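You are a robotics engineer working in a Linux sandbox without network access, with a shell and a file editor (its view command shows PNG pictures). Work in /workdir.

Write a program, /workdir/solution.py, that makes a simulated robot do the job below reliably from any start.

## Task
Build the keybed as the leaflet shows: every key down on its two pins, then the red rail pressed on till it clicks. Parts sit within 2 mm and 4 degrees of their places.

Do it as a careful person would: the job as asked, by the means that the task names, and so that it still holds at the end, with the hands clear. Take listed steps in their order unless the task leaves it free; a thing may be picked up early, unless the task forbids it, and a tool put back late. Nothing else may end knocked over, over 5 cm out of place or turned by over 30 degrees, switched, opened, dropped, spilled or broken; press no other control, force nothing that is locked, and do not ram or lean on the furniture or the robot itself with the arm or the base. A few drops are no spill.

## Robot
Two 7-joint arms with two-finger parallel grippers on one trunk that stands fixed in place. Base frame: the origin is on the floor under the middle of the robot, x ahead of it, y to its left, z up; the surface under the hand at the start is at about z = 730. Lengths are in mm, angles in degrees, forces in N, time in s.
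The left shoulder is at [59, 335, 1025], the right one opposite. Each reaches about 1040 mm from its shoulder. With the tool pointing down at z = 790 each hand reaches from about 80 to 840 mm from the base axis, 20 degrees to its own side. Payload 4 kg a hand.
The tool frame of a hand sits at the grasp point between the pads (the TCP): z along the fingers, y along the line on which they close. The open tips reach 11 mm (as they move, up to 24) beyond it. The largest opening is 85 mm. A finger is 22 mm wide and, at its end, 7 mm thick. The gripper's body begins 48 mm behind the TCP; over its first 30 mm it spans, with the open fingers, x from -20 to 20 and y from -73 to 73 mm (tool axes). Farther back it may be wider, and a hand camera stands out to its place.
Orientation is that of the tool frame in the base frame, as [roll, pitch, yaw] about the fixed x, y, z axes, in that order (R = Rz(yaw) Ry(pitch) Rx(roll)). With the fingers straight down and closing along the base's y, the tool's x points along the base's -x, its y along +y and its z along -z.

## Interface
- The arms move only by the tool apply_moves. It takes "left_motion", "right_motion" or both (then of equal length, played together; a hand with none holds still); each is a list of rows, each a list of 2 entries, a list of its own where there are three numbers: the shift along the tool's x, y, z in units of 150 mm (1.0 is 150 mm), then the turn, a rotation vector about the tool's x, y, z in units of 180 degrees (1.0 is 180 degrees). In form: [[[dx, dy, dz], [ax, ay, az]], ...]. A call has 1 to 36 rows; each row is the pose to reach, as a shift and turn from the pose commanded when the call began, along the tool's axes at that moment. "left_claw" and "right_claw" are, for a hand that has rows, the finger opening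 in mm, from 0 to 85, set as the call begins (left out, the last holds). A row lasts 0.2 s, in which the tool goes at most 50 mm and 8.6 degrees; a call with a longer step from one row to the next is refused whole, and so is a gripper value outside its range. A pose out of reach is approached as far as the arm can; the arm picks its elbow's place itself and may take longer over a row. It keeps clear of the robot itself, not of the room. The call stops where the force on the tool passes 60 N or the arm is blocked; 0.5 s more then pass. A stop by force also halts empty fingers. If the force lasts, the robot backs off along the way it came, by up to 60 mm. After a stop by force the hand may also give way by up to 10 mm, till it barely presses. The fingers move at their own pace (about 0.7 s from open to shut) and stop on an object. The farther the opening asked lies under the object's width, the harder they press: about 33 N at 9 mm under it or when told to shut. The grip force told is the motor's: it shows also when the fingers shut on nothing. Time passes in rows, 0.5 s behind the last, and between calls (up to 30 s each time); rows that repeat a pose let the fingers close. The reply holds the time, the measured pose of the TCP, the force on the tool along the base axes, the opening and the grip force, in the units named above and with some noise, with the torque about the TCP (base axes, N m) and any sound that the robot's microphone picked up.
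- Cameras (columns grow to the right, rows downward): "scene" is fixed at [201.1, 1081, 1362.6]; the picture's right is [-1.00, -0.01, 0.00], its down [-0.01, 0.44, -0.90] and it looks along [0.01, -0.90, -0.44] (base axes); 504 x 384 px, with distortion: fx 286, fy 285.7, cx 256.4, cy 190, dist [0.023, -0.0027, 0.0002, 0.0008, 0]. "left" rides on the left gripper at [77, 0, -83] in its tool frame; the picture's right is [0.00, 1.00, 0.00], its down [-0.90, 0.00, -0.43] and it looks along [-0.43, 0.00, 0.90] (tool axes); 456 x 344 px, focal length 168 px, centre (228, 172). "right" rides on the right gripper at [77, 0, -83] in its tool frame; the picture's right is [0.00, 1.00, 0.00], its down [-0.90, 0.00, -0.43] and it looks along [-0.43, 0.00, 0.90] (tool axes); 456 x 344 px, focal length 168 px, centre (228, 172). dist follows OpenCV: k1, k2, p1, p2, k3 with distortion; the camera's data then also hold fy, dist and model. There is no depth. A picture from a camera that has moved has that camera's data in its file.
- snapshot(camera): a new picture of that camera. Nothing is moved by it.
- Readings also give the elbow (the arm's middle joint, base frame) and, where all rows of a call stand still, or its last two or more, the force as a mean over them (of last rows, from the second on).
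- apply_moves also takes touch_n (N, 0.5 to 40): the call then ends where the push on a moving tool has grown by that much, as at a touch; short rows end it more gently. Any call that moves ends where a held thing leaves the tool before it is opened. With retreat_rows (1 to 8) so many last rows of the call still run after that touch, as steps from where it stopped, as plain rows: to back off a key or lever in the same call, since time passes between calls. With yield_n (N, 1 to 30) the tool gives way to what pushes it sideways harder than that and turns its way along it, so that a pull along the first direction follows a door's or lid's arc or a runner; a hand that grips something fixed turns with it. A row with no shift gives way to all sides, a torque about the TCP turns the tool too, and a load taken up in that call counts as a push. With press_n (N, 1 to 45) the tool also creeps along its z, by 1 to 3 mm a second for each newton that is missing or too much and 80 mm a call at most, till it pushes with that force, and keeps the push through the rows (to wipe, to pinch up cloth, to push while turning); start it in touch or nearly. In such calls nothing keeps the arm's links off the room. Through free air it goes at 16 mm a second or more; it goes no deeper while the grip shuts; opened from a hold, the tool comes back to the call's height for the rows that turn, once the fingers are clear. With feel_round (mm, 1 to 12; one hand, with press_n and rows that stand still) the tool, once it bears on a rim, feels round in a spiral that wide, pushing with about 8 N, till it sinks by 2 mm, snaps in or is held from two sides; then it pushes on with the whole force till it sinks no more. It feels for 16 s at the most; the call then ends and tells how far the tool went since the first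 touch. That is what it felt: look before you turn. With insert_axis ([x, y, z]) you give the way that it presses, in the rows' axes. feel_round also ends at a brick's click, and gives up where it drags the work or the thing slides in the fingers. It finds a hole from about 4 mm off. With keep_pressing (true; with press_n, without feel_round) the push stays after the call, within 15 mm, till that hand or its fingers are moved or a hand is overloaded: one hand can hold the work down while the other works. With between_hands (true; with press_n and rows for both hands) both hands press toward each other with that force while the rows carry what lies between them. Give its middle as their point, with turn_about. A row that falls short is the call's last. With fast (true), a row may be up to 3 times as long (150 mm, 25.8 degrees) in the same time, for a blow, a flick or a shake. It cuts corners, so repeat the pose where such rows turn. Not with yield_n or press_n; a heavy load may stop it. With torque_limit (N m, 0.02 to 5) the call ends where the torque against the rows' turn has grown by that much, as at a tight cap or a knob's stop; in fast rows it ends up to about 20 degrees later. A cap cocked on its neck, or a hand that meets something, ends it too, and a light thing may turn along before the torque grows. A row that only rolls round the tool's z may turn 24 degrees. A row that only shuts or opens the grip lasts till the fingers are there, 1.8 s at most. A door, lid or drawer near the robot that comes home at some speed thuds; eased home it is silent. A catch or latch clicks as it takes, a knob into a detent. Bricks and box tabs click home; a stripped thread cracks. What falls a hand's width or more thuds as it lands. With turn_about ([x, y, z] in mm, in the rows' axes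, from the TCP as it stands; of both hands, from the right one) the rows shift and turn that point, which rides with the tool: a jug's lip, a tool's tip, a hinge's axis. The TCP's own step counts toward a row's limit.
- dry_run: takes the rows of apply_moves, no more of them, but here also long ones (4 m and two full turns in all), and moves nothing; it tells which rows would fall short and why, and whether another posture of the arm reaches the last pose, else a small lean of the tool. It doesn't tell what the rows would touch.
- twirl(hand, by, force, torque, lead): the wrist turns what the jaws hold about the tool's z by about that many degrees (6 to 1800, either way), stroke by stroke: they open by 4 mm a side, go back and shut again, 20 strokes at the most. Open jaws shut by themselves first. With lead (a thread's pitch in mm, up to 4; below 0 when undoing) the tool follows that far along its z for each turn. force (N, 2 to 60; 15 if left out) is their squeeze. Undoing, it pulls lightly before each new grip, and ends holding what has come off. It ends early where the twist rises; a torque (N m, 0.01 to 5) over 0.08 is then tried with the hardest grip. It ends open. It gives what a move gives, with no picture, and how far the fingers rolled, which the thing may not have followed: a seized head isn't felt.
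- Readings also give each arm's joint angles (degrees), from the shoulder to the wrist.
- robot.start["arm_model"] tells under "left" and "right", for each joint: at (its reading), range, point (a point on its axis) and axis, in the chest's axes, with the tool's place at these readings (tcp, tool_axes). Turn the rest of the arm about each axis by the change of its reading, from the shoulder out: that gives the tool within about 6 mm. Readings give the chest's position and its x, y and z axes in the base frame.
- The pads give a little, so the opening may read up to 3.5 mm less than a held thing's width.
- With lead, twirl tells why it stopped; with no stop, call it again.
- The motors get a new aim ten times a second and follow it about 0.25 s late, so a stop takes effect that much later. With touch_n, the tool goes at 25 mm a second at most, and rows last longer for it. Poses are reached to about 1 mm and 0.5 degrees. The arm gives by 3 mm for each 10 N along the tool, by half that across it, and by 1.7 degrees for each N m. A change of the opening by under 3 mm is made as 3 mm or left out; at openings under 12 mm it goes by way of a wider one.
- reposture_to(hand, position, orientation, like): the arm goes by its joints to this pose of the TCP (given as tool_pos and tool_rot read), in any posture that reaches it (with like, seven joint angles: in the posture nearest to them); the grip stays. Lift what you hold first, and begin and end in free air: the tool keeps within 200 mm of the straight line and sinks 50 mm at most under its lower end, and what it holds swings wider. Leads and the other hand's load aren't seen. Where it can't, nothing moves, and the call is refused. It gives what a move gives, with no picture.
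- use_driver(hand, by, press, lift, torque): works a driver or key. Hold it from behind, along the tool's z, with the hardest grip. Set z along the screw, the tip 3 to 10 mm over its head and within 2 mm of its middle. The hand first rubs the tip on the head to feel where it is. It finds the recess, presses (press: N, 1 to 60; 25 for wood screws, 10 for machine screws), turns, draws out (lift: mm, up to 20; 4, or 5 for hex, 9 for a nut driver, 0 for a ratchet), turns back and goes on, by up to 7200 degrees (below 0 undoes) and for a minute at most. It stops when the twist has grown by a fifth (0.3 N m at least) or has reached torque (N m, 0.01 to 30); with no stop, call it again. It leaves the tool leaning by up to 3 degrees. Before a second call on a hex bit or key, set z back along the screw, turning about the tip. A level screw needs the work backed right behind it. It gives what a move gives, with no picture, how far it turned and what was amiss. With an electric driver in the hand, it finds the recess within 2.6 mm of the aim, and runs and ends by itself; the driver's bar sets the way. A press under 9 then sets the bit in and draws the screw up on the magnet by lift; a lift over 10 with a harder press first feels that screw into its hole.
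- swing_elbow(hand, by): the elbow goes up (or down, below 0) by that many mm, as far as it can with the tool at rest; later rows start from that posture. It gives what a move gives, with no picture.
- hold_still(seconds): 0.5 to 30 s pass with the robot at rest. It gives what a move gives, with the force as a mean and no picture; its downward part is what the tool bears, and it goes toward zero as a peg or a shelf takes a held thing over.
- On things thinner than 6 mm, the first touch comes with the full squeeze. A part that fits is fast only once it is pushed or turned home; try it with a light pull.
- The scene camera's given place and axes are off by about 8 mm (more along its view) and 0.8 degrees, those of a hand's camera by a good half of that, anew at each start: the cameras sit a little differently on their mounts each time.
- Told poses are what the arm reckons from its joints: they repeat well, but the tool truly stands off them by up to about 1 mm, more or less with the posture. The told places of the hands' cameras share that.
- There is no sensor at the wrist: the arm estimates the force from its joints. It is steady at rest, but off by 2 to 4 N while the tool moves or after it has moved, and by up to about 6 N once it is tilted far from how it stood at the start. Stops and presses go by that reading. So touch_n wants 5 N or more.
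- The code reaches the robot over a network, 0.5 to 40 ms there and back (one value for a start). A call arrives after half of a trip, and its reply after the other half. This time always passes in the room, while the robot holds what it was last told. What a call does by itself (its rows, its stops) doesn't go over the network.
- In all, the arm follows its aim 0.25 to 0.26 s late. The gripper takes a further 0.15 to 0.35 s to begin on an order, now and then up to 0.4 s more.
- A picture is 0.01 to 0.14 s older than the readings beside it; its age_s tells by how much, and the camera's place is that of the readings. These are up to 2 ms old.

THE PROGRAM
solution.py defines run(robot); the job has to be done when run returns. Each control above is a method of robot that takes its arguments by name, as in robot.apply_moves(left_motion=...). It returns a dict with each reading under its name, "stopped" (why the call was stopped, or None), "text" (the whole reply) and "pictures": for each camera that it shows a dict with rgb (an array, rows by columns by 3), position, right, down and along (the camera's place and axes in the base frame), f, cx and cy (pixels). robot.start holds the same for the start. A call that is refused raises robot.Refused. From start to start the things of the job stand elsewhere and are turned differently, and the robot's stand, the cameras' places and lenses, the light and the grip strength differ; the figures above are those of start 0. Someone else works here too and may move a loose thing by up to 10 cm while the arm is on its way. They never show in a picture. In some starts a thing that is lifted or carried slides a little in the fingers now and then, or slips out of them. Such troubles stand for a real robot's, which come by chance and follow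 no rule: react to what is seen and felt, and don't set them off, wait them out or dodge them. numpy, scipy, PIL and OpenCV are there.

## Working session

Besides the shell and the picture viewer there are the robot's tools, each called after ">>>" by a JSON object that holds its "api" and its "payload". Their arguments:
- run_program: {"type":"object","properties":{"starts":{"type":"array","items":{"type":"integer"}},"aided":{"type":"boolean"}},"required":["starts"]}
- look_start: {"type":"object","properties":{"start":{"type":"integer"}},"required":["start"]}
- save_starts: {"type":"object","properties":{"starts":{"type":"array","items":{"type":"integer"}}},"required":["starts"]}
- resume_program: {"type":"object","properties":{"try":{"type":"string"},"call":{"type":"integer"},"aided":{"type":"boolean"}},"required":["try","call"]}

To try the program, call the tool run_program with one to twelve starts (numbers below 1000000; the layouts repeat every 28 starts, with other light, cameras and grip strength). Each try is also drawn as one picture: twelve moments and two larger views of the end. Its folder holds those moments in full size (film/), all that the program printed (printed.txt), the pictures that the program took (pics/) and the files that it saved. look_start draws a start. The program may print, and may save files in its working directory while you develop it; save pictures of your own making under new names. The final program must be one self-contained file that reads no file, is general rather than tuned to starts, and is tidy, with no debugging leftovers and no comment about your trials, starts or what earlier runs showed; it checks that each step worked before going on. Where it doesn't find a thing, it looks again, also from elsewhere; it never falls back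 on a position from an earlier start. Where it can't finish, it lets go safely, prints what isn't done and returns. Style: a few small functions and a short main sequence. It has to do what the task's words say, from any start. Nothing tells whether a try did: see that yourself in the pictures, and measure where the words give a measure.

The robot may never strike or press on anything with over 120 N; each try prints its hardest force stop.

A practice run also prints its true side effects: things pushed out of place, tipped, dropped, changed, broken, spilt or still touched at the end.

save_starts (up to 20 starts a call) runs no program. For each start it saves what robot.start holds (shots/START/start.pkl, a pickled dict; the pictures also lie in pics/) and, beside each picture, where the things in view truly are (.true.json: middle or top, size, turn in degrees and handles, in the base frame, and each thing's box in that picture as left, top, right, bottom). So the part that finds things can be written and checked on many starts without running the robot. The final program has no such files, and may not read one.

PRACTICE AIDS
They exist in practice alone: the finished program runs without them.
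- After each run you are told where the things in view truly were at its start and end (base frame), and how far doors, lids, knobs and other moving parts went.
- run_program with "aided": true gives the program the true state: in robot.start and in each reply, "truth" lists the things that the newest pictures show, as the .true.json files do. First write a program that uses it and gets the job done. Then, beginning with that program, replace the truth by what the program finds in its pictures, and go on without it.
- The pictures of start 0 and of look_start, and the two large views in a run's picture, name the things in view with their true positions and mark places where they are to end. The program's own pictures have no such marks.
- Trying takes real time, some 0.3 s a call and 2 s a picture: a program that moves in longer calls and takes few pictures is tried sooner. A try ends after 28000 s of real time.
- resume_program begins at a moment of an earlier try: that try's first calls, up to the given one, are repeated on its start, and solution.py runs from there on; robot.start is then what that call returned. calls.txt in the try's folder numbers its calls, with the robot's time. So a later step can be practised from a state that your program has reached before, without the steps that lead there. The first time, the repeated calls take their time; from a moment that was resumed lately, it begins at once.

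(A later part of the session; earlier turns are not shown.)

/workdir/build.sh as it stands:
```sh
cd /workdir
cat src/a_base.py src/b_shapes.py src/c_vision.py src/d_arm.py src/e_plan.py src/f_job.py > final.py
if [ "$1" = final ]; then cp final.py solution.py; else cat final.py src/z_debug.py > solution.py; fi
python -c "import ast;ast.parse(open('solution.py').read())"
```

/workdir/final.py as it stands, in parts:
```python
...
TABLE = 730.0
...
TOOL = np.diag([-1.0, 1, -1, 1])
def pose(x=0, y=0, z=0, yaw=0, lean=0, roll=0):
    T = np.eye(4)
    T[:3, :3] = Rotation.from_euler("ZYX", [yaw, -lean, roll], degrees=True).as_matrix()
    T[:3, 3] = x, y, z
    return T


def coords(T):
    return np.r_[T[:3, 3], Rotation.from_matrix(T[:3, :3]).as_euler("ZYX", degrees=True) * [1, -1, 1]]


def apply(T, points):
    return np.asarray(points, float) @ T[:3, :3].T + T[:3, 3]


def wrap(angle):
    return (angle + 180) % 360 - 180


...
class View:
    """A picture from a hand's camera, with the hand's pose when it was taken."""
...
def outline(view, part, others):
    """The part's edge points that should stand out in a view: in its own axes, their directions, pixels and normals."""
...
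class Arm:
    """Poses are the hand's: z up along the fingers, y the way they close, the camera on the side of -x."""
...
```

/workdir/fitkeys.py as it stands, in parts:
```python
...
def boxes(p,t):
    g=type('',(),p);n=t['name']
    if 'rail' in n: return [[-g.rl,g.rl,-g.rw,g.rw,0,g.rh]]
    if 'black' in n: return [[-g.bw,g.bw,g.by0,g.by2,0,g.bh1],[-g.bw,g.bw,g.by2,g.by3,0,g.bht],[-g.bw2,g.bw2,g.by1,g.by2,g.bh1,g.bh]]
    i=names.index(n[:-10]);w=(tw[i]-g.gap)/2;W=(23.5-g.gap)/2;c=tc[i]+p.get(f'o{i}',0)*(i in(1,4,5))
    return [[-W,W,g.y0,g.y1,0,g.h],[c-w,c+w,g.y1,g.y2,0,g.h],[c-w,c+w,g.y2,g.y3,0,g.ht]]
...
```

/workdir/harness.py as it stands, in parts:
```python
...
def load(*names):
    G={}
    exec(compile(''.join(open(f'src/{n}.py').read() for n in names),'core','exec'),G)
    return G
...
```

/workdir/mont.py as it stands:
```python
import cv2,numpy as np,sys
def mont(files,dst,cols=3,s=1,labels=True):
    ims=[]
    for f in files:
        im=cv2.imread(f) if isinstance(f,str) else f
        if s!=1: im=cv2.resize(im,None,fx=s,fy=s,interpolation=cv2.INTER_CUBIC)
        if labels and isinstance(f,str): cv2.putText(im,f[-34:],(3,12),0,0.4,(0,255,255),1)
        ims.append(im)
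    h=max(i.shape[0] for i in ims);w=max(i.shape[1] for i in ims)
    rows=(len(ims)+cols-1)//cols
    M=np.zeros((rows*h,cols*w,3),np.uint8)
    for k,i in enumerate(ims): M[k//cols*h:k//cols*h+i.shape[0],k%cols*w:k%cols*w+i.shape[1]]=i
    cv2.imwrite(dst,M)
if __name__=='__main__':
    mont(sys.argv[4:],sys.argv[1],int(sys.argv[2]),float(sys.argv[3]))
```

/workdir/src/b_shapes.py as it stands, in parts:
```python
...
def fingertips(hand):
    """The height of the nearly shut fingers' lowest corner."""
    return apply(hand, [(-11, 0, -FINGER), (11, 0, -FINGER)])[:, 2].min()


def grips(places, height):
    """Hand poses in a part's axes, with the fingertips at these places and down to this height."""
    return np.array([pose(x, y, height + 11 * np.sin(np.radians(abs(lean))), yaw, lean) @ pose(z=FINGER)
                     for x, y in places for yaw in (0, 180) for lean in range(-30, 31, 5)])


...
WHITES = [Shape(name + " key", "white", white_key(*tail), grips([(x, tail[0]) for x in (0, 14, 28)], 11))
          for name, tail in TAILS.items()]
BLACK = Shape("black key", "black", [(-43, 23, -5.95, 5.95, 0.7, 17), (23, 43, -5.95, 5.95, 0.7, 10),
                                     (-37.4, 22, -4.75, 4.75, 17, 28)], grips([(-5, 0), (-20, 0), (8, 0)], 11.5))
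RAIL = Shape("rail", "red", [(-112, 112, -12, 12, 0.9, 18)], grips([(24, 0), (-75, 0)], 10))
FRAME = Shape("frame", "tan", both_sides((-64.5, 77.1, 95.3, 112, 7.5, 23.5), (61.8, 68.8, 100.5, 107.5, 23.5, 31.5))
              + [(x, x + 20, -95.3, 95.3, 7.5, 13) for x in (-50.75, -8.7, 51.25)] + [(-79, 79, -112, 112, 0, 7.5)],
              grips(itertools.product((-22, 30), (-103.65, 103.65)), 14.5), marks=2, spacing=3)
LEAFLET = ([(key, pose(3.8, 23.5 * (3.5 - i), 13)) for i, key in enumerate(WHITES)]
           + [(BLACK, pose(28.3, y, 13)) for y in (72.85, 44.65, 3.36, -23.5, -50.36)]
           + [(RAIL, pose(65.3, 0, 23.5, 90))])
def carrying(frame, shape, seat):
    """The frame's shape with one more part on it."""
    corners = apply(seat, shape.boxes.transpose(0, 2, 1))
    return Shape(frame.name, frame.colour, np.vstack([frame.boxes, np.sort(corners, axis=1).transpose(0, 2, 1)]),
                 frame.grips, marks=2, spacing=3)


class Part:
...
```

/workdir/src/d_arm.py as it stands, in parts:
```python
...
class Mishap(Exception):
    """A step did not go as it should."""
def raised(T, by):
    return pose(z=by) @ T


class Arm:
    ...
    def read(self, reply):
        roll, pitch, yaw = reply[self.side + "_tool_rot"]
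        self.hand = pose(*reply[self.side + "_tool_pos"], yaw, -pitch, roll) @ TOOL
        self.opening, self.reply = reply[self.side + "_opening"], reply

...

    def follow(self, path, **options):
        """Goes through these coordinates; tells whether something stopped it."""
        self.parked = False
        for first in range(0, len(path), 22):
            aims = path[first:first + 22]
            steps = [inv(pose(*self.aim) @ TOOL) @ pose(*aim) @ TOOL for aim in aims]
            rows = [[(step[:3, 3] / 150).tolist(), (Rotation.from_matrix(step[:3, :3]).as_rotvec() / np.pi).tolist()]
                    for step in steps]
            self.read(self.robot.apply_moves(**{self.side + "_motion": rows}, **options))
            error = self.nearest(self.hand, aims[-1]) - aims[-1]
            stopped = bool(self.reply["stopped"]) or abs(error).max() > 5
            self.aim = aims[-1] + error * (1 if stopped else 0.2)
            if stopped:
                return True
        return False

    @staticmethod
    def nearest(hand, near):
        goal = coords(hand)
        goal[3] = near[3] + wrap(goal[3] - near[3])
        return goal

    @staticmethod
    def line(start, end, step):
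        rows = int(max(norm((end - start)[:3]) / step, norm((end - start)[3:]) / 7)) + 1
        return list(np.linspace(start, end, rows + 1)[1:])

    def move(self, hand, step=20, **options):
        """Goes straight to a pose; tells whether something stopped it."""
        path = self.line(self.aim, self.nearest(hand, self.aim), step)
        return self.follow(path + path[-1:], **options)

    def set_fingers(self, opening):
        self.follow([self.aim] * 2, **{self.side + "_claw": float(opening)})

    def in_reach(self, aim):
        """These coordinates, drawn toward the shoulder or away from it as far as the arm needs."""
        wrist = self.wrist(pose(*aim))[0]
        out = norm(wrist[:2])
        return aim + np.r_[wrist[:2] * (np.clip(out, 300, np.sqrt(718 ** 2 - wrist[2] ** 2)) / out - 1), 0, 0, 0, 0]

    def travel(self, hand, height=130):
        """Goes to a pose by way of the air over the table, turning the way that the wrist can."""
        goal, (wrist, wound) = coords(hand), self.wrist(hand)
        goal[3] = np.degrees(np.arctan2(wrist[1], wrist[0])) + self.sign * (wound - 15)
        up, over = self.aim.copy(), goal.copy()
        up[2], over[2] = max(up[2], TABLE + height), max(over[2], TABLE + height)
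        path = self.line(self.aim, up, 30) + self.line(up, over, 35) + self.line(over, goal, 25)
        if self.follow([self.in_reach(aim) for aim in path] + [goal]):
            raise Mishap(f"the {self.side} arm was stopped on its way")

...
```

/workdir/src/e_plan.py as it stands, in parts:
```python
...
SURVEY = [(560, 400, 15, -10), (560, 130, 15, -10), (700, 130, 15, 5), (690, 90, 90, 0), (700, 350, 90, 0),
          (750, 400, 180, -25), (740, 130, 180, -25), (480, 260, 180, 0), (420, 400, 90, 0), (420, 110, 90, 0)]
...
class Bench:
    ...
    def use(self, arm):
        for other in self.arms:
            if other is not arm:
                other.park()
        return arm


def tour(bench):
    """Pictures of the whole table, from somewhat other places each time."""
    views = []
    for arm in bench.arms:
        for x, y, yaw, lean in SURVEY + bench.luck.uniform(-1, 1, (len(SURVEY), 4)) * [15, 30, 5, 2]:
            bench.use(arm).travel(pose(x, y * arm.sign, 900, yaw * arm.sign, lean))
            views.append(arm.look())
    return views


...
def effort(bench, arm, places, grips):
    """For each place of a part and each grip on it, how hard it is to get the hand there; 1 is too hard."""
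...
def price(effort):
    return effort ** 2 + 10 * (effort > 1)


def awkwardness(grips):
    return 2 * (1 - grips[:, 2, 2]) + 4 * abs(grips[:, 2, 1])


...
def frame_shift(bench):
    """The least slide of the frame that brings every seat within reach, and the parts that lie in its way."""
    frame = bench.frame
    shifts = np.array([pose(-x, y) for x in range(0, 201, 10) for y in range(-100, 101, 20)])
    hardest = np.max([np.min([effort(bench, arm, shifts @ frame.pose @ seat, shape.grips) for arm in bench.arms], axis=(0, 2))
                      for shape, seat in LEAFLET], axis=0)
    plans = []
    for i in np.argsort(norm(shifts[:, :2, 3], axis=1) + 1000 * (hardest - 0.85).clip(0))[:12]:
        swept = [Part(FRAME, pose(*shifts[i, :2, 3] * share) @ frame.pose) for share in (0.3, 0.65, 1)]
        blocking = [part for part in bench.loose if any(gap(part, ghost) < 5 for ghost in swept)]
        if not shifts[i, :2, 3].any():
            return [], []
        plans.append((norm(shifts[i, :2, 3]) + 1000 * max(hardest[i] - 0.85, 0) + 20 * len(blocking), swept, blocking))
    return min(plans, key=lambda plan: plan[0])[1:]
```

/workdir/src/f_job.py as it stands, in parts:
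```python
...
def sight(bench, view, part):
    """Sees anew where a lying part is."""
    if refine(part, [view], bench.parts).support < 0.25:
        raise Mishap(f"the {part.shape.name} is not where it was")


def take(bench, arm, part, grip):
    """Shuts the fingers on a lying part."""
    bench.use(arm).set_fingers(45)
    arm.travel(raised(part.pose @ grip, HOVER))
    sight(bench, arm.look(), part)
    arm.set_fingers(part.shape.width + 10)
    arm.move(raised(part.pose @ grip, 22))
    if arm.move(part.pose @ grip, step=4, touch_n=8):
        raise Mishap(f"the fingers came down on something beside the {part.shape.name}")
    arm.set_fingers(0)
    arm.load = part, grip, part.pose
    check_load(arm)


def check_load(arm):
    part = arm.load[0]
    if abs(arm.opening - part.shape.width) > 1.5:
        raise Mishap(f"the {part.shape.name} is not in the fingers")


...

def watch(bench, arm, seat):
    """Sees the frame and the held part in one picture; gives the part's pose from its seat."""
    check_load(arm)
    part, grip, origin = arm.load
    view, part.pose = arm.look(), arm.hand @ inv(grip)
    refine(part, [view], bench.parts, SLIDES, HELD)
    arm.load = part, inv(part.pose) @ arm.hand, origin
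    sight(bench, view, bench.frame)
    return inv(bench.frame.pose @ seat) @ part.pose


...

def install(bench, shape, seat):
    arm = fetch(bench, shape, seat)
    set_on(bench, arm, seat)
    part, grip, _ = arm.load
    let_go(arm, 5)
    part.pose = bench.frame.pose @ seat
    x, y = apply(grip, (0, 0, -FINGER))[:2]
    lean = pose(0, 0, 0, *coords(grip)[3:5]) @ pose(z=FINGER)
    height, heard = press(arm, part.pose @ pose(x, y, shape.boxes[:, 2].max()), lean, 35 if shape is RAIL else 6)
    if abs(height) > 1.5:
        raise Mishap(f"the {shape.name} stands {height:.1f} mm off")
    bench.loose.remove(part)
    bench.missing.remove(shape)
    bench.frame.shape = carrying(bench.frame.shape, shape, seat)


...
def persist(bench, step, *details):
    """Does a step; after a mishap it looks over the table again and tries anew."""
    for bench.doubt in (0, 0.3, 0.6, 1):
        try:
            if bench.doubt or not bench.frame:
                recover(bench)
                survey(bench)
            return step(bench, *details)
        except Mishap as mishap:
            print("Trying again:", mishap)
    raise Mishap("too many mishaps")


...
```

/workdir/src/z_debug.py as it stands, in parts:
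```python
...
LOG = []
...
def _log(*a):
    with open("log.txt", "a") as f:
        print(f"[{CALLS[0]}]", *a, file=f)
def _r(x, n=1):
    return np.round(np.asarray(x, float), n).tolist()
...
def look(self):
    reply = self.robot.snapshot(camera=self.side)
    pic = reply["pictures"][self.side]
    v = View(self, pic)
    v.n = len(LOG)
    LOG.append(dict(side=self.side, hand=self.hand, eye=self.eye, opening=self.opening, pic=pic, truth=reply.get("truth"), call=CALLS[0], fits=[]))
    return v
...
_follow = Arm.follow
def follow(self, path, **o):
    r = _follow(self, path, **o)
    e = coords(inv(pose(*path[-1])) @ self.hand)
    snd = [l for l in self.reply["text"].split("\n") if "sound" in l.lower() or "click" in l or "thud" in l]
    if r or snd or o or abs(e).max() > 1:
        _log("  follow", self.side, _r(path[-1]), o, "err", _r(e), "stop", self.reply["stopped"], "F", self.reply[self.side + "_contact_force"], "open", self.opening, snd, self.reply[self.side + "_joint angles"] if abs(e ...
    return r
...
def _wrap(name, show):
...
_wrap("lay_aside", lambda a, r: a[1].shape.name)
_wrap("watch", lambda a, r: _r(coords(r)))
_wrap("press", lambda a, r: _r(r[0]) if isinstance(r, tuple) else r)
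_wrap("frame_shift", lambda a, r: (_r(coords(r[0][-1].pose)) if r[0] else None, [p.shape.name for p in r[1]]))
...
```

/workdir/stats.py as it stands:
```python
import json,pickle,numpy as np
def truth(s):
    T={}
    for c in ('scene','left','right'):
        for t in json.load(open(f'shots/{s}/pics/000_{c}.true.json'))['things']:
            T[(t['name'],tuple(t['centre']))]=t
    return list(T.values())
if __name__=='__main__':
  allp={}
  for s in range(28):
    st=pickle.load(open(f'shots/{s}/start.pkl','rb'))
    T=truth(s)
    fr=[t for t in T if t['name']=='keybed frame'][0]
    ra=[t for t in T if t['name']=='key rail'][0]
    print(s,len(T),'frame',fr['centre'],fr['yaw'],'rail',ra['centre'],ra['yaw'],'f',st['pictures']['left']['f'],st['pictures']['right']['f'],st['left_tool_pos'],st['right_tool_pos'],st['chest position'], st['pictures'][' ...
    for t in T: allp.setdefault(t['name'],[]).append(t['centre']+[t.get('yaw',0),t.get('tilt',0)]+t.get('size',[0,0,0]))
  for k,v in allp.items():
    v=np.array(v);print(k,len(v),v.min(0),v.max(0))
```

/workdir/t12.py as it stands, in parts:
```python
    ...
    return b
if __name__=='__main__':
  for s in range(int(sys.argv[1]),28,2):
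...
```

View /workdir/runs/011_start0/film.png

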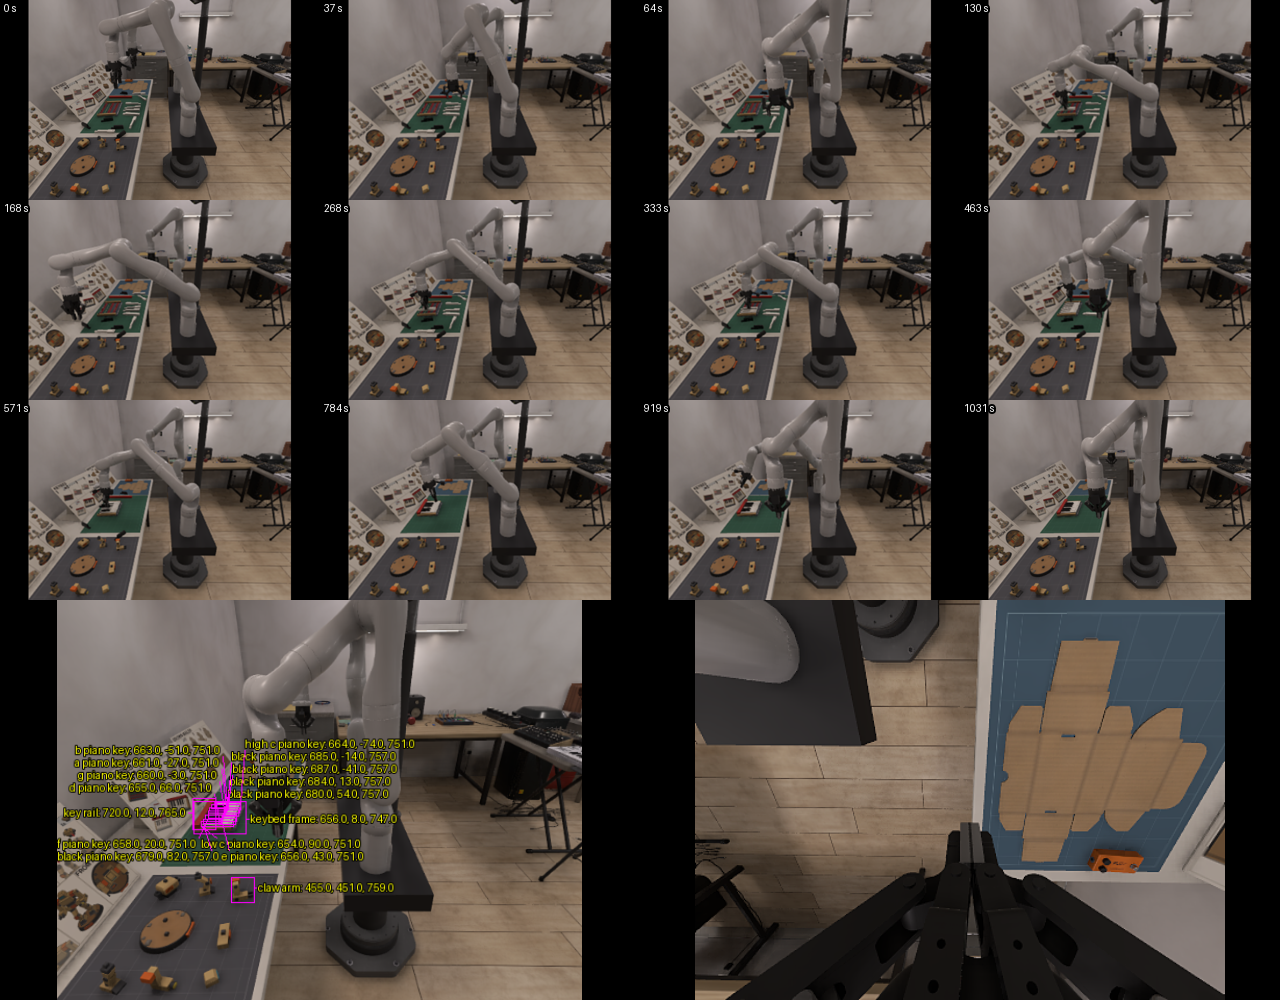

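```bash
cd /workdir; cat > dbg.py <<'E'
from harness import *
import os
G=load('a_base','b_shapes','c_vision','d_arm','e_plan','f_job');globals().update(G)
SH={s.name:s for s in WHITES+[BLACK,RAIL,FRAME]}
_FR=[FRAME]
def frame_shape(nb):
    while len(_FR[-1].boxes)<nb: 
        sh,seat=LEAFLET[len(_FR)-1];_FR.append(carrying(_FR[-1],sh,seat))
    return [f for f in _FR if len(f.boxes)==nb][0]
def getlog(run): return pickle.load(open(f'runs/{run}/log.pkl','rb'))
def mkview(l):
    a=Arm.__new__(Arm);a.eye=l['eye'];a.hand=l['hand'];a.opening=l['opening'];a.side=l['side'];return View(a,l['pic'])
def mkpart(f,key='pose'):
    return Part(frame_shape(len(f['boxes'])) if f['name']=='frame' else SH[f['name']],f[key])
def crop(l,v,parts,s=4,box=None,dots=True,gain=1.3):
    im=cv2.resize(np.clip(l['pic']['rgb']*gain,0,255).astype('u1')[...,::-1],None,fx=s,fy=s,interpolation=cv2.INTER_CUBIC)
    if dots:
      for p,c in zip(parts,[(0,0,255),(0,255,255),(255,0,255)]):
        for u,w in outline(v,p,parts)[2]: cv2.circle(im,(int(((u+.5)*s-.5)*16),int(((w+.5)*s-.5)*16)),12,c,-1,cv2.LINE_AA,4)
    x0,x1,y0,y1=box or (0,456,0,344)
    return im[y0*s:y1*s,x0*s:x1*s].copy()
if __name__=='__main__':
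    L=getlog(sys.argv[1]);ims=[];s=int(sys.argv[2]);box=eval(sys.argv[3])
    for n in sys.argv[4:]:
        l=L[abs(int(n))];v=mkview(l);im=crop(l,v,[mkpart(f) for f in l['fits']],s,box,int(n)>0)
        cv2.putText(im,n,(4,16),0,.6,(0,255,0),2);ims.append(im)
    mont(ims,'v/a.png',max(1,min(len(ims),1500//ims[0].shape[1])))
E
python dbg.py 011_start0 4 "(170,290,70,270)" 21 22 26 -21 -22 51; grep -E "watch|install|press|MISHAP" runs/011_start0/log.txt | cut -c1-60 | sed -n 14,90p | paste - - -
```

```text
[137] press -0.2 0s	[137] install D key	[146] watch [0.7, -0.5, 32.9, -0.2, -0.3, -0.1] 0s
[149] watch [-0.9, 0.0, 7.6, -0.2, 0.8, -0.2] 0s	[155] press -0.2 0s	[155] install E key
[165] watch [1.1, 0.2, 31.2, -0.2, 1.0, 0.0] 0s	[168] watch [-0.5, -0.3, 5.5, -0.0, -0.1, 0.1] 0s	[174] press -0.4 0s
[174] install F key	[183] watch [-0.0, -0.5, 31.3, -0.3, 0.6, -0.0] 0s	[186] watch [0.1, -0.4, 5.5, 0.2, 0.0, -0.1] 0s
[192] press -0.3 0s	[192] install G key	[202] watch [-0.4, 0.2, 33.8, -0.1, 0.6, -0.1] 0s
[205] watch [-0.2, 0.4, 7.6, -0.1, -0.1, 0.0] 0s	[211] press -0.4 0s	[211] install A key
[222] watch [0.6, 0.4, 32.7, 0.2, 0.8, 0.1] 0s	[225] watch [-0.1, -0.0, 7.6, 0.2, 0.6, 0.1] 0s	[231] press -0.7 0s
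[231] install B key	[240] watch [0.7, -0.0, 32.2, -0.1, 0.8, -0.0] 0s	[243] watch [0.0, -0.1, 7.9, -0.1, 0.1, -0.1] 0s
[249] press -0.5 0s	[249] install C4 key	[259] watch [-1.4, -0.3, 31.5, -0.5, 2.3, -0.4] 0s
[262] watch [1.1, 0.5, 13.9, 0.2, 0.3, -0.2] 0s	[264] watch [-0.9, -0.4, 31.8, 0.6, -0.6, -0.2] 0s	[267] watch [-1.7, -0.3, 5.6, 0.0, -0.6, 0.2] 0s
[273] press -0.4 0s	[273] install black key	[283] watch [-0.9, 0.4, 32.1, 0.6, -1.4, -0.0] 0s
[286] watch [1.0, -0.2, 9.0, -0.2, 0.1, -0.0] 0s	[292] press 0.3 0s	[292] install black key
[302] watch [1.3, -0.3, 32.1, -0.3, 2.3, 0.1] 0s	[305] watch [-0.9, -0.2, 4.2, 0.0, -10.2, 0.3] 0s	[307] watch [-3.6, 0.1, 27.9, 0.6, -6.7, 0.5] 0s
[310] watch [3.5, -1.2, 14.8, 0.3, 6.7, 0.2] 0s	[312] watch [1.2, -0.0, 34.3, 0.1, 4.0, 0.0] 0s	[315] watch [-1.9, -0.2, 3.8, -0.1, -2.4, 0.0] 0s
[321] press -0.2 0s	[321] install black key	[331] watch [-1.0, 0.2, 32.7, 0.9, -1.2, -0.1] 0s
[334] watch [0.0, 0.5, 6.9, 0.0, 0.1, 0.3] 0s	[340] press -0.5 0s	[340] install black key
[350] watch [1.4, 0.5, 28.8, 0.6, 2.3, 0.2] 0s	[353] watch [1.0, 1.4, 11.5, 0.4, -5.4, 0.5] 0s	[355] watch [1.9, -0.6, 33.2, -0.7, -0.5, 0.1] 0s
[358] watch [1.5, -0.9, 10.1, -0.3, 2.3, 0.1] 0s	[360] watch [0.5, 0.9, 34.0, 0.7, 2.8, 0.9] 0s	[363] watch [1.6, 1.1, 7.7, 0.3, -2.1, 0.3] 0s
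[369] press -0.3 0s	[369] install black key	[393] watch [3.3, -1.0, 32.7, -0.1, 5.0, -0.0] 0s
[396] watch [-4.4, -0.9, 16.4, -0.0, -4.8, -0.4] 0s	[398] watch [-1.4, 0.2, 30.8, -0.2, -3.3, 0.2] 0s	[401] watch [-1.7, -0.5, 14.8, 1.2, 0.6, -0.2] 0s
[403] watch [-1.5, -0.0, 32.9, -0.2, -1.4, -0.2] 0s	[406] watch [-1.2, 0.1, 6.6, -0.2, -2.4, 0.1] 0s	[412] press -0.3 0s
[412] install rail	[422] watch [-0.7, 0.5, 29.6, 0.2, -1.3, 0.1] 0s	[425] watch [-2.1, 1.0, 5.6, 0.0, 0.3, -0.0] 0s
[431] press 1.6 0s	[431] MISHAP the rail stands 1.6 mm off	[473] install rail
[473] MISHAP no rail is to be seen	[515] install rail	[515] MISHAP no rail is to be seen
[557] install rail	[557] MISHAP no rail is to be seen	[557] MISHAP too many mishaps
```

View /workdir/v/a.png

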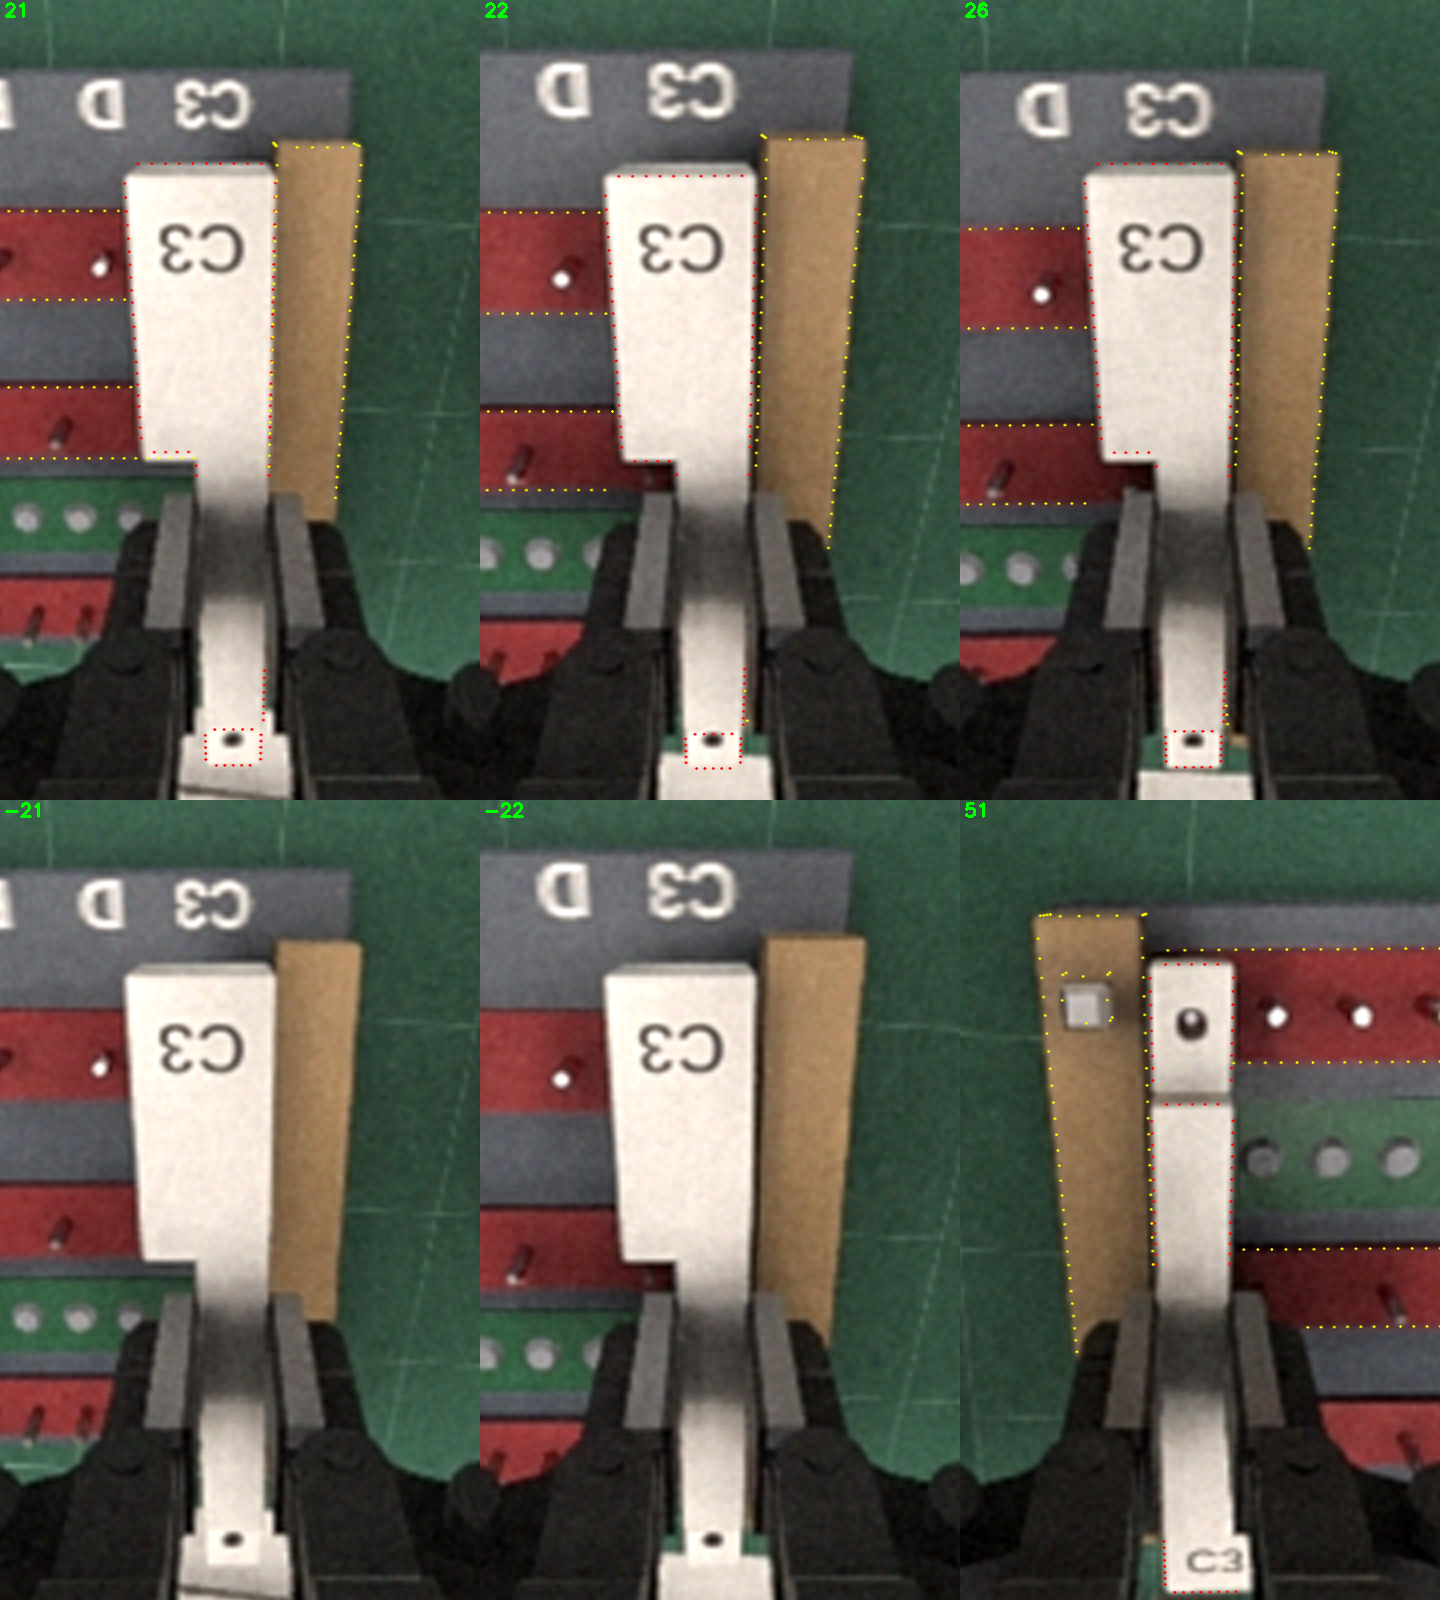

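```bash
cd /workdir; grep -E "refine view.*black|take" runs/011_start0/log.txt | cut -c1-130 | tail -36; python dbg.py 011_start0 4 "(168,288,50,250)" 77 79 80 81 90 98
```

```text
[249] take right C4 key at [466.7, 97.2, 730.0, -7.2, -0.0, 0.0] grip [-2.1, 0.0, 36.0, 0.0, 5.0, 0.0]
[273] take left black key at [630.9, 177.8, 730.0, 12.4, -0.0, 0.0] grip [-20.0, 0.0, 35.6, 0.0, -0.0, 0.0]
[277]   refine view 75 black key moved [-0.5, -0.4, -0.0, -0.2, -0.0, 0.0] at [630.6, 177.3, 730.0, 12.2, -0.0, 0.0] support 0.58
[283]   refine view 76 black key moved [-0.7, -0.3, 0.3, 0.3, -1.7, -0.0] at [678.5, 82.0, 774.9, 3.9, -1.5, -0.1] support 0.71
[286]   refine view 77 black key moved [1.3, 0.2, -1.0, -0.3, 0.0, 0.0] at [680.2, 81.7, 751.8, 3.2, 0.0, -0.1] support 0.5
[292] take left black key at [529.4, 270.6, 730.0, 2.7, 0.0, -0.0] grip [-20.0, 0.0, 35.6, 180.0, -0.0, 0.0]
[296]   refine view 78 black key moved [0.1, -0.2, -0.0, 0.7, 0.0, 0.0] at [529.5, 270.4, 730.0, 3.4, 0.0, -0.0] support 0.57
[302]   refine view 79 black key moved [0.5, 0.1, 0.5, 0.1, 2.2, -0.0] at [682.4, 54.0, 775.0, 3.3, 2.3, -0.0] support 0.63
[305]   refine view 80 black key moved [-1.5, -0.3, -2.4, 0.0, -10.2, 0.1] at [679.9, 54.0, 747.2, 3.6, -10.2, 0.2] support 0.53
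[307]   refine view 81 black key moved [-1.7, 0.2, -2.0, 0.5, 3.4, 0.1] at [677.4, 54.1, 770.9, 4.1, -6.8, 0.4] support 0.63
[310]   refine view 82 black key moved [3.0, -0.8, 4.7, 0.2, 6.8, 0.3] at [684.5, 53.3, 757.9, 3.8, 6.7, 0.1] support 0.55
[312]   refine view 83 black key moved [-1.6, 0.7, -2.1, -0.2, -2.7, -0.2] at [682.4, 54.4, 777.5, 3.6, 4.0, -0.1] support 0.74
[315]   refine view 84 black key moved [-1.4, -0.2, -1.7, -0.1, -2.3, 0.1] at [678.9, 53.9, 747.0, 3.5, -2.4, -0.1] support 0.54
[321] take right black key at [621.3, -304.4, 730.0, -17.3, -0.0, 0.0] grip [-24.2, 0.0, 37.1, 0.0, 10.0, 0.0]
[325]   refine view 85 black key moved [-0.2, -0.3, -0.0, -0.3, -0.0, 0.0] at [621.0, -304.6, 730.0, -17.6, -0.0, 0.0] support 0.5
[331]   refine view 86 black key moved [-1.2, -0.1, -0.5, 0.6, -1.5, -0.2] at [682.3, 12.8, 776.0, 4.4, -1.2, -0.2] support 0.64
[334]   refine view 87 black key moved [0.7, 0.2, -0.4, -0.2, -0.0, 0.0] at [683.2, 13.2, 750.0, 3.6, 0.1, 0.2] support 0.55
[340] take right black key at [488.0, 355.4, 730.0, 55.0, -0.0, 0.0] grip [-15.2, 0.0, 38.0, 180.0, -25.0, 0.0]
[344]   refine view 88 black key moved [-2.1, -0.6, -0.0, 0.0, 0.0, -0.0] at [487.4, 353.3, 730.0, 55.0, -0.0, 0.0] support 0.45
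[350]   refine view 89 black key moved [0.6, -0.1, -2.8, 0.2, 2.4, 0.5] at [686.3, -13.8, 771.9, 4.1, 2.3, 0.1] support 0.43
[353]   refine view 90 black key moved [1.3, 0.4, 2.1, 0.1, -5.5, 0.1] at [685.9, -12.9, 754.6, 4.0, -5.4, 0.4] support 0.54
[355]   refine view 91 black key moved [-0.6, -0.1, -1.1, -0.7, 5.0, 0.2] at [686.6, -14.8, 776.3, 2.8, -0.5, -0.0] support 0.66
[358]   refine view 92 black key moved [0.7, -0.2, 0.9, 0.0, 2.0, 0.5] at [686.3, -15.3, 753.2, 3.2, 2.3, 0.0] support 0.56
[360]   refine view 93 black key moved [0.6, 0.9, 0.9, 0.5, 0.9, 0.3] at [685.4, -13.3, 777.1, 4.2, 2.8, 0.9] support 0.51
[363]   refine view 94 black key moved [1.4, 0.5, 2.9, 0.2, -2.0, 0.3] at [686.4, -13.2, 750.8, 3.8, -2.1, 0.3] support 0.4
[369] take left black key at [754.9, 246.9, 730.0, 148.4, -0.0, -0.0] grip [-0.8, 0.0, 37.1, 0.0, -10.0, 0.0]
[373]   refine view 95 black key moved [0.3, 0.0, -0.0, 0.3, -0.0, 0.0] at [754.6, 247.0, 730.0, 148.7, -0.0, -0.0] support 0.49
[382] take left black key at [690.0, 250.0, 730.0, -80.0, -0.0, 0.0] grip [-26.2, 0.0, 37.6, 0.0, 15.0, 0.0]
[385]   refine view 96 black key moved [-0.4, -0.4, -0.0, -0.1, 0.0, -0.0] at [689.5, 250.3, 730.0, -80.1, 0.0, -0.0] support 0.56
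[393]   refine view 97 black key moved [2.9, -0.1, 0.5, 0.1, 4.8, 0.0] at [689.8, -41.7, 775.8, 3.5, 4.9, -0.1] support 0.71
[396]   refine view 98 black key moved [-4.8, -0.3, 1.5, 0.1, -5.0, -0.1] at [682.3, -41.9, 759.7, 3.6, -4.8, -0.5] support 0.59
[398]   refine view 99 black key moved [3.7, -0.0, -2.1, -0.3, 2.0, 0.0] at [685.3, -40.8, 773.9, 3.4, -3.3, 0.1] support 0.74
[401]   refine view 100 black key moved [-1.7, -0.4, 0.8, 0.9, 0.7, -0.2] at [684.8, -41.4, 758.0, 4.7, 0.6, -0.3] support 0.59
[403]   refine view 101 black key moved [0.5, 0.3, -0.1, -0.8, -1.9, -0.0] at [685.0, -40.9, 776.1, 3.4, -1.5, -0.2] support 0.75
[406]   refine view 102 black key moved [-0.8, -0.0, 0.8, 0.0, -2.1, -0.0] at [685.3, -40.7, 749.9, 3.5, -2.4, 0.1] support 0.51
[412] take left rail at [630.5, -215.1, 730.2, 179.0, -0.0, 0.0] grip [36.0, 0.0, 36.4, 0.0, -30.0, 0.0]
```

View /workdir/v/a.png

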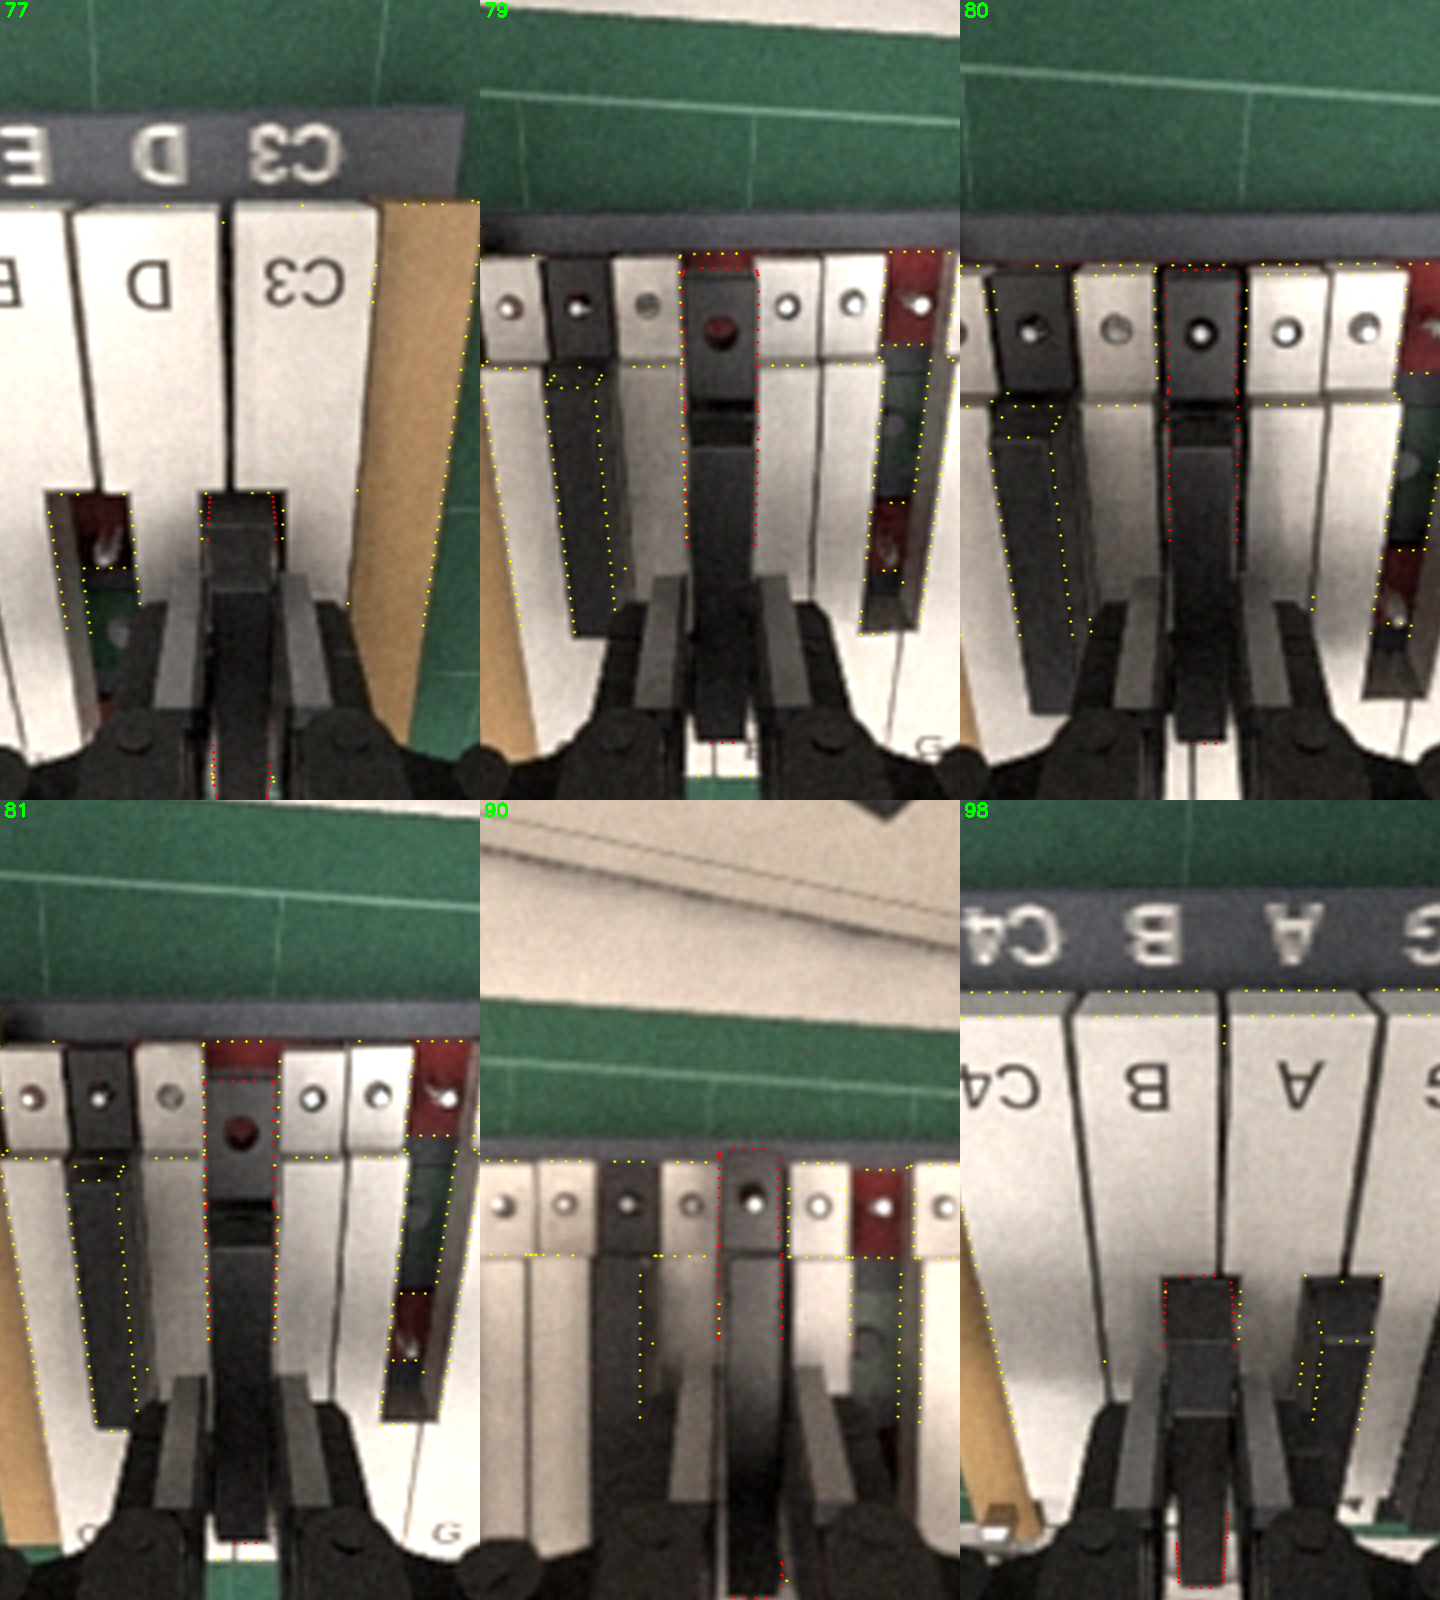

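```bash
cd /workdir; python - <<'E'
s=open('src/d_arm.py').read()
i=s.index('    def follow');j=s.index('    def set_fingers')
s=s[:i]+'''    def follow(self, path, **options):
        """Goes through these coordinates; tells whether something stopped it."""
        self.parked = False
        for first in range(0, len(path), 22):
            aims = path[first:first + 22]
            steps = [inv(pose(*self.aim) @ TOOL) @ pose(*aim) @ TOOL for aim in aims]
            rows = [[(step[:3, 3] / 150).tolist(), (Rotation.from_matrix(step[:3, :3]).as_rotvec() / np.pi).tolist()]
                    for step in steps]
            self.read(self.robot.apply_moves(**{self.side + "_motion": rows}, **options))
            if self.reply["stopped"]:
                way = np.linspace([self.aim, *aims[:-1]], aims, 30).reshape(-1, 6)
                self.aim = way[norm(way - self.nearest(self.hand, way[len(way) // 2]), axis=1).argmin()]
                return True
            self.aim = aims[-1]
        return False

    @staticmethod
    def nearest(hand, near):
        goal = coords(hand)
        goal[3] = near[3] + wrap(goal[3] - near[3])
        return goal

    @staticmethod
    def line(start, end, step):
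        rows = int(max(norm((end - start)[:3]) / step, norm((end - start)[3:]) / 7)) + 1
        return list(np.linspace(start, end, rows + 1)[1:])

    def move(self, hand, step=20, **options):
        """Goes straight to a pose; tells whether something stopped it."""
        path = self.line(self.aim, self.nearest(hand, self.aim), step)
        return self.follow(path + path[-1:], **options)

    def trim(self, share):
        """In free air: lets the next move make up for this share of what the last one missed."""
        error = self.nearest(self.hand, self.aim) - self.aim
        self.aim = self.aim + share * error
        return abs(error).max()

'''+s[j:]
s=s.replace('''        if self.follow([self.in_reach(aim) for aim in path] + [goal]):''','''        if self.follow([self.in_reach(aim) for aim in path] + [goal]) or self.trim(0.5) > 6:''')
open('src/d_arm.py','w').write(s)
s=open('src/f_job.py').read()
s=s.replace('''    arm.set_fingers(0)
    arm.load = part, grip, part.pose
    check_load(arm)
''','''    arm.set_fingers(0)
    arm.load = part, pose(*(arm.hand - part.pose @ grip)[:3, 3] @ part.pose[:3, :3] * [1, 0, 1]) @ grip, part.pose
    check_load(arm)
    peek(arm)
''')
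i=s.index('def watch');j=s.index('def install')
s=s[:i]+'''def peek(arm):
    part, grip, origin = arm.load
    view = arm.look()
    LOG[-1]["hold"] = dict(name=part.shape.name, grip=grip)
    return view


def set_on(bench, arm, seat):
    """Lowers the held part till both pins are in it and the fingers are just above its neighbours."""
    part, grip, _ = arm.load
    arm.travel(raised(bench.frame.pose @ seat @ grip, 32))
    for x, y in ((0, 0), (1.5, 0), (-1.5, 0), (0, 0)):
        check_load(arm)
        sight(bench, peek(arm), bench.frame)
        hand = bench.frame.pose @ seat @ pose(x, y) @ grip
        for height in (26, 21):
            arm.move(raised(hand, height), step=2)
            arm.trim(0.7)
        low = raised(hand, max(0, TABLE + 31 - fingertips(hand)))
        stopped = arm.move(low, step=1.5, touch_n=6)
        sight(bench, peek(arm), bench.frame)
        _log("set_on", _r(coords(inv(bench.frame.pose @ seat) @ arm.hand @ inv(grip))), stopped, _r((arm.hand - low)[2, 3]))
        if (arm.hand - hand)[2, 3] < 8.5 and (not stopped or part.shape is RAIL):
            return
        arm.move(raised(hand, 32), step=5)
    raise Mishap(f"the {part.shape.name} does not go onto its pins")


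def press(bench, arm, spot, force):
    """Presses on a spot with the shut fingertips; gives how high above the spot they stopped."""
    hands = grips([(0, 0)], 0)
    if force > 10:
        hands = np.vstack([pose(yaw=yaw) @ hands for yaw in range(0, 180, 15)])
    prices = np.array([price(effort(bench, other, spot[None], hands)[0]) * 2 + 0.3 * (other is not arm) for other in bench.arms])
    turn = 1 - (spot @ hands)[:, :2, 0] @ arm.hand[:2, 0]
    which, best = np.unravel_index((prices + awkwardness(hands) + 0.1 * turn).argmin(), prices.shape)
    arm, hand = bench.use(bench.arms[which]), spot @ hands[best]
    arm.set_fingers(0)
    arm.travel(raised(hand, 18), height=90)
    arm.move(raised(hand, -5 - force), step=1.5, touch_n=force)
    height, heard = fingertips(arm.hand) - spot[2, 3], arm.reply["text"]
    arm.move(raised(hand, 20))
    return height, heard


'''+s[j:]
i=s.index('    x, y = apply(grip');j=s.index('    bench.loose.remove')
s=s[:i]+'''    if shape is RAIL:
        for x in (0, 85, -85):
            height, heard = press(bench, arm, part.pose @ pose(x, 0, 18), 35)
            _log(heard)
    else:
        height, heard = press(bench, arm, part.pose @ pose(0, shape.boxes[0, 1].mean(), shape.boxes[:, 2].max()), 6)
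    if abs(height) > 1.5:
        raise Mishap(f"the {shape.name} stands {height:.1f} mm off")
'''+s[j:]
s=s.replace("for bench.doubt in (0, 0.3, 0.6, 1):","for bench.doubt in (0, 0.3, 0.6):")
open('src/f_job.py','w').write(s)
s=open('src/e_plan.py').read()
s=s.replace('''    for arm in bench.arms:
        for x, y, yaw, lean in SURVEY''','''    for arm in bench.arms:
        arm.set_fingers(85)
        for x, y, yaw, lean in SURVEY''')
s=s.replace("1000 * (hardest - 0.85).clip(0))[:12]:","1000 * (hardest - 0.85).clip(0))[:12]:").replace('''    plans = []
    for i in np.argsort''','''    if hardest[norm(shifts[:, :2, 3], axis=1).argmin()] < 0.97:
        return [], []
    plans = []
    for i in np.argsort''').replace('''        if not shifts[i, :2, 3].any():
            return [], []
''','')
open('src/e_plan.py','w').write(s)
s=open('src/z_debug.py').read()
s=s.replace('_wrap("watch", lambda a, r: _r(coords(r)))\n','')
s=s.replace("    if r or snd or o or abs(e).max() > 1:\n","    if True:\n").replace('"stop", self.reply["stopped"],','"stop", (self.reply["stopped"] or "")[:70],')
open('src/z_debug.py','w').write(s)
E
sh build.sh
```

```text
(no output)
```

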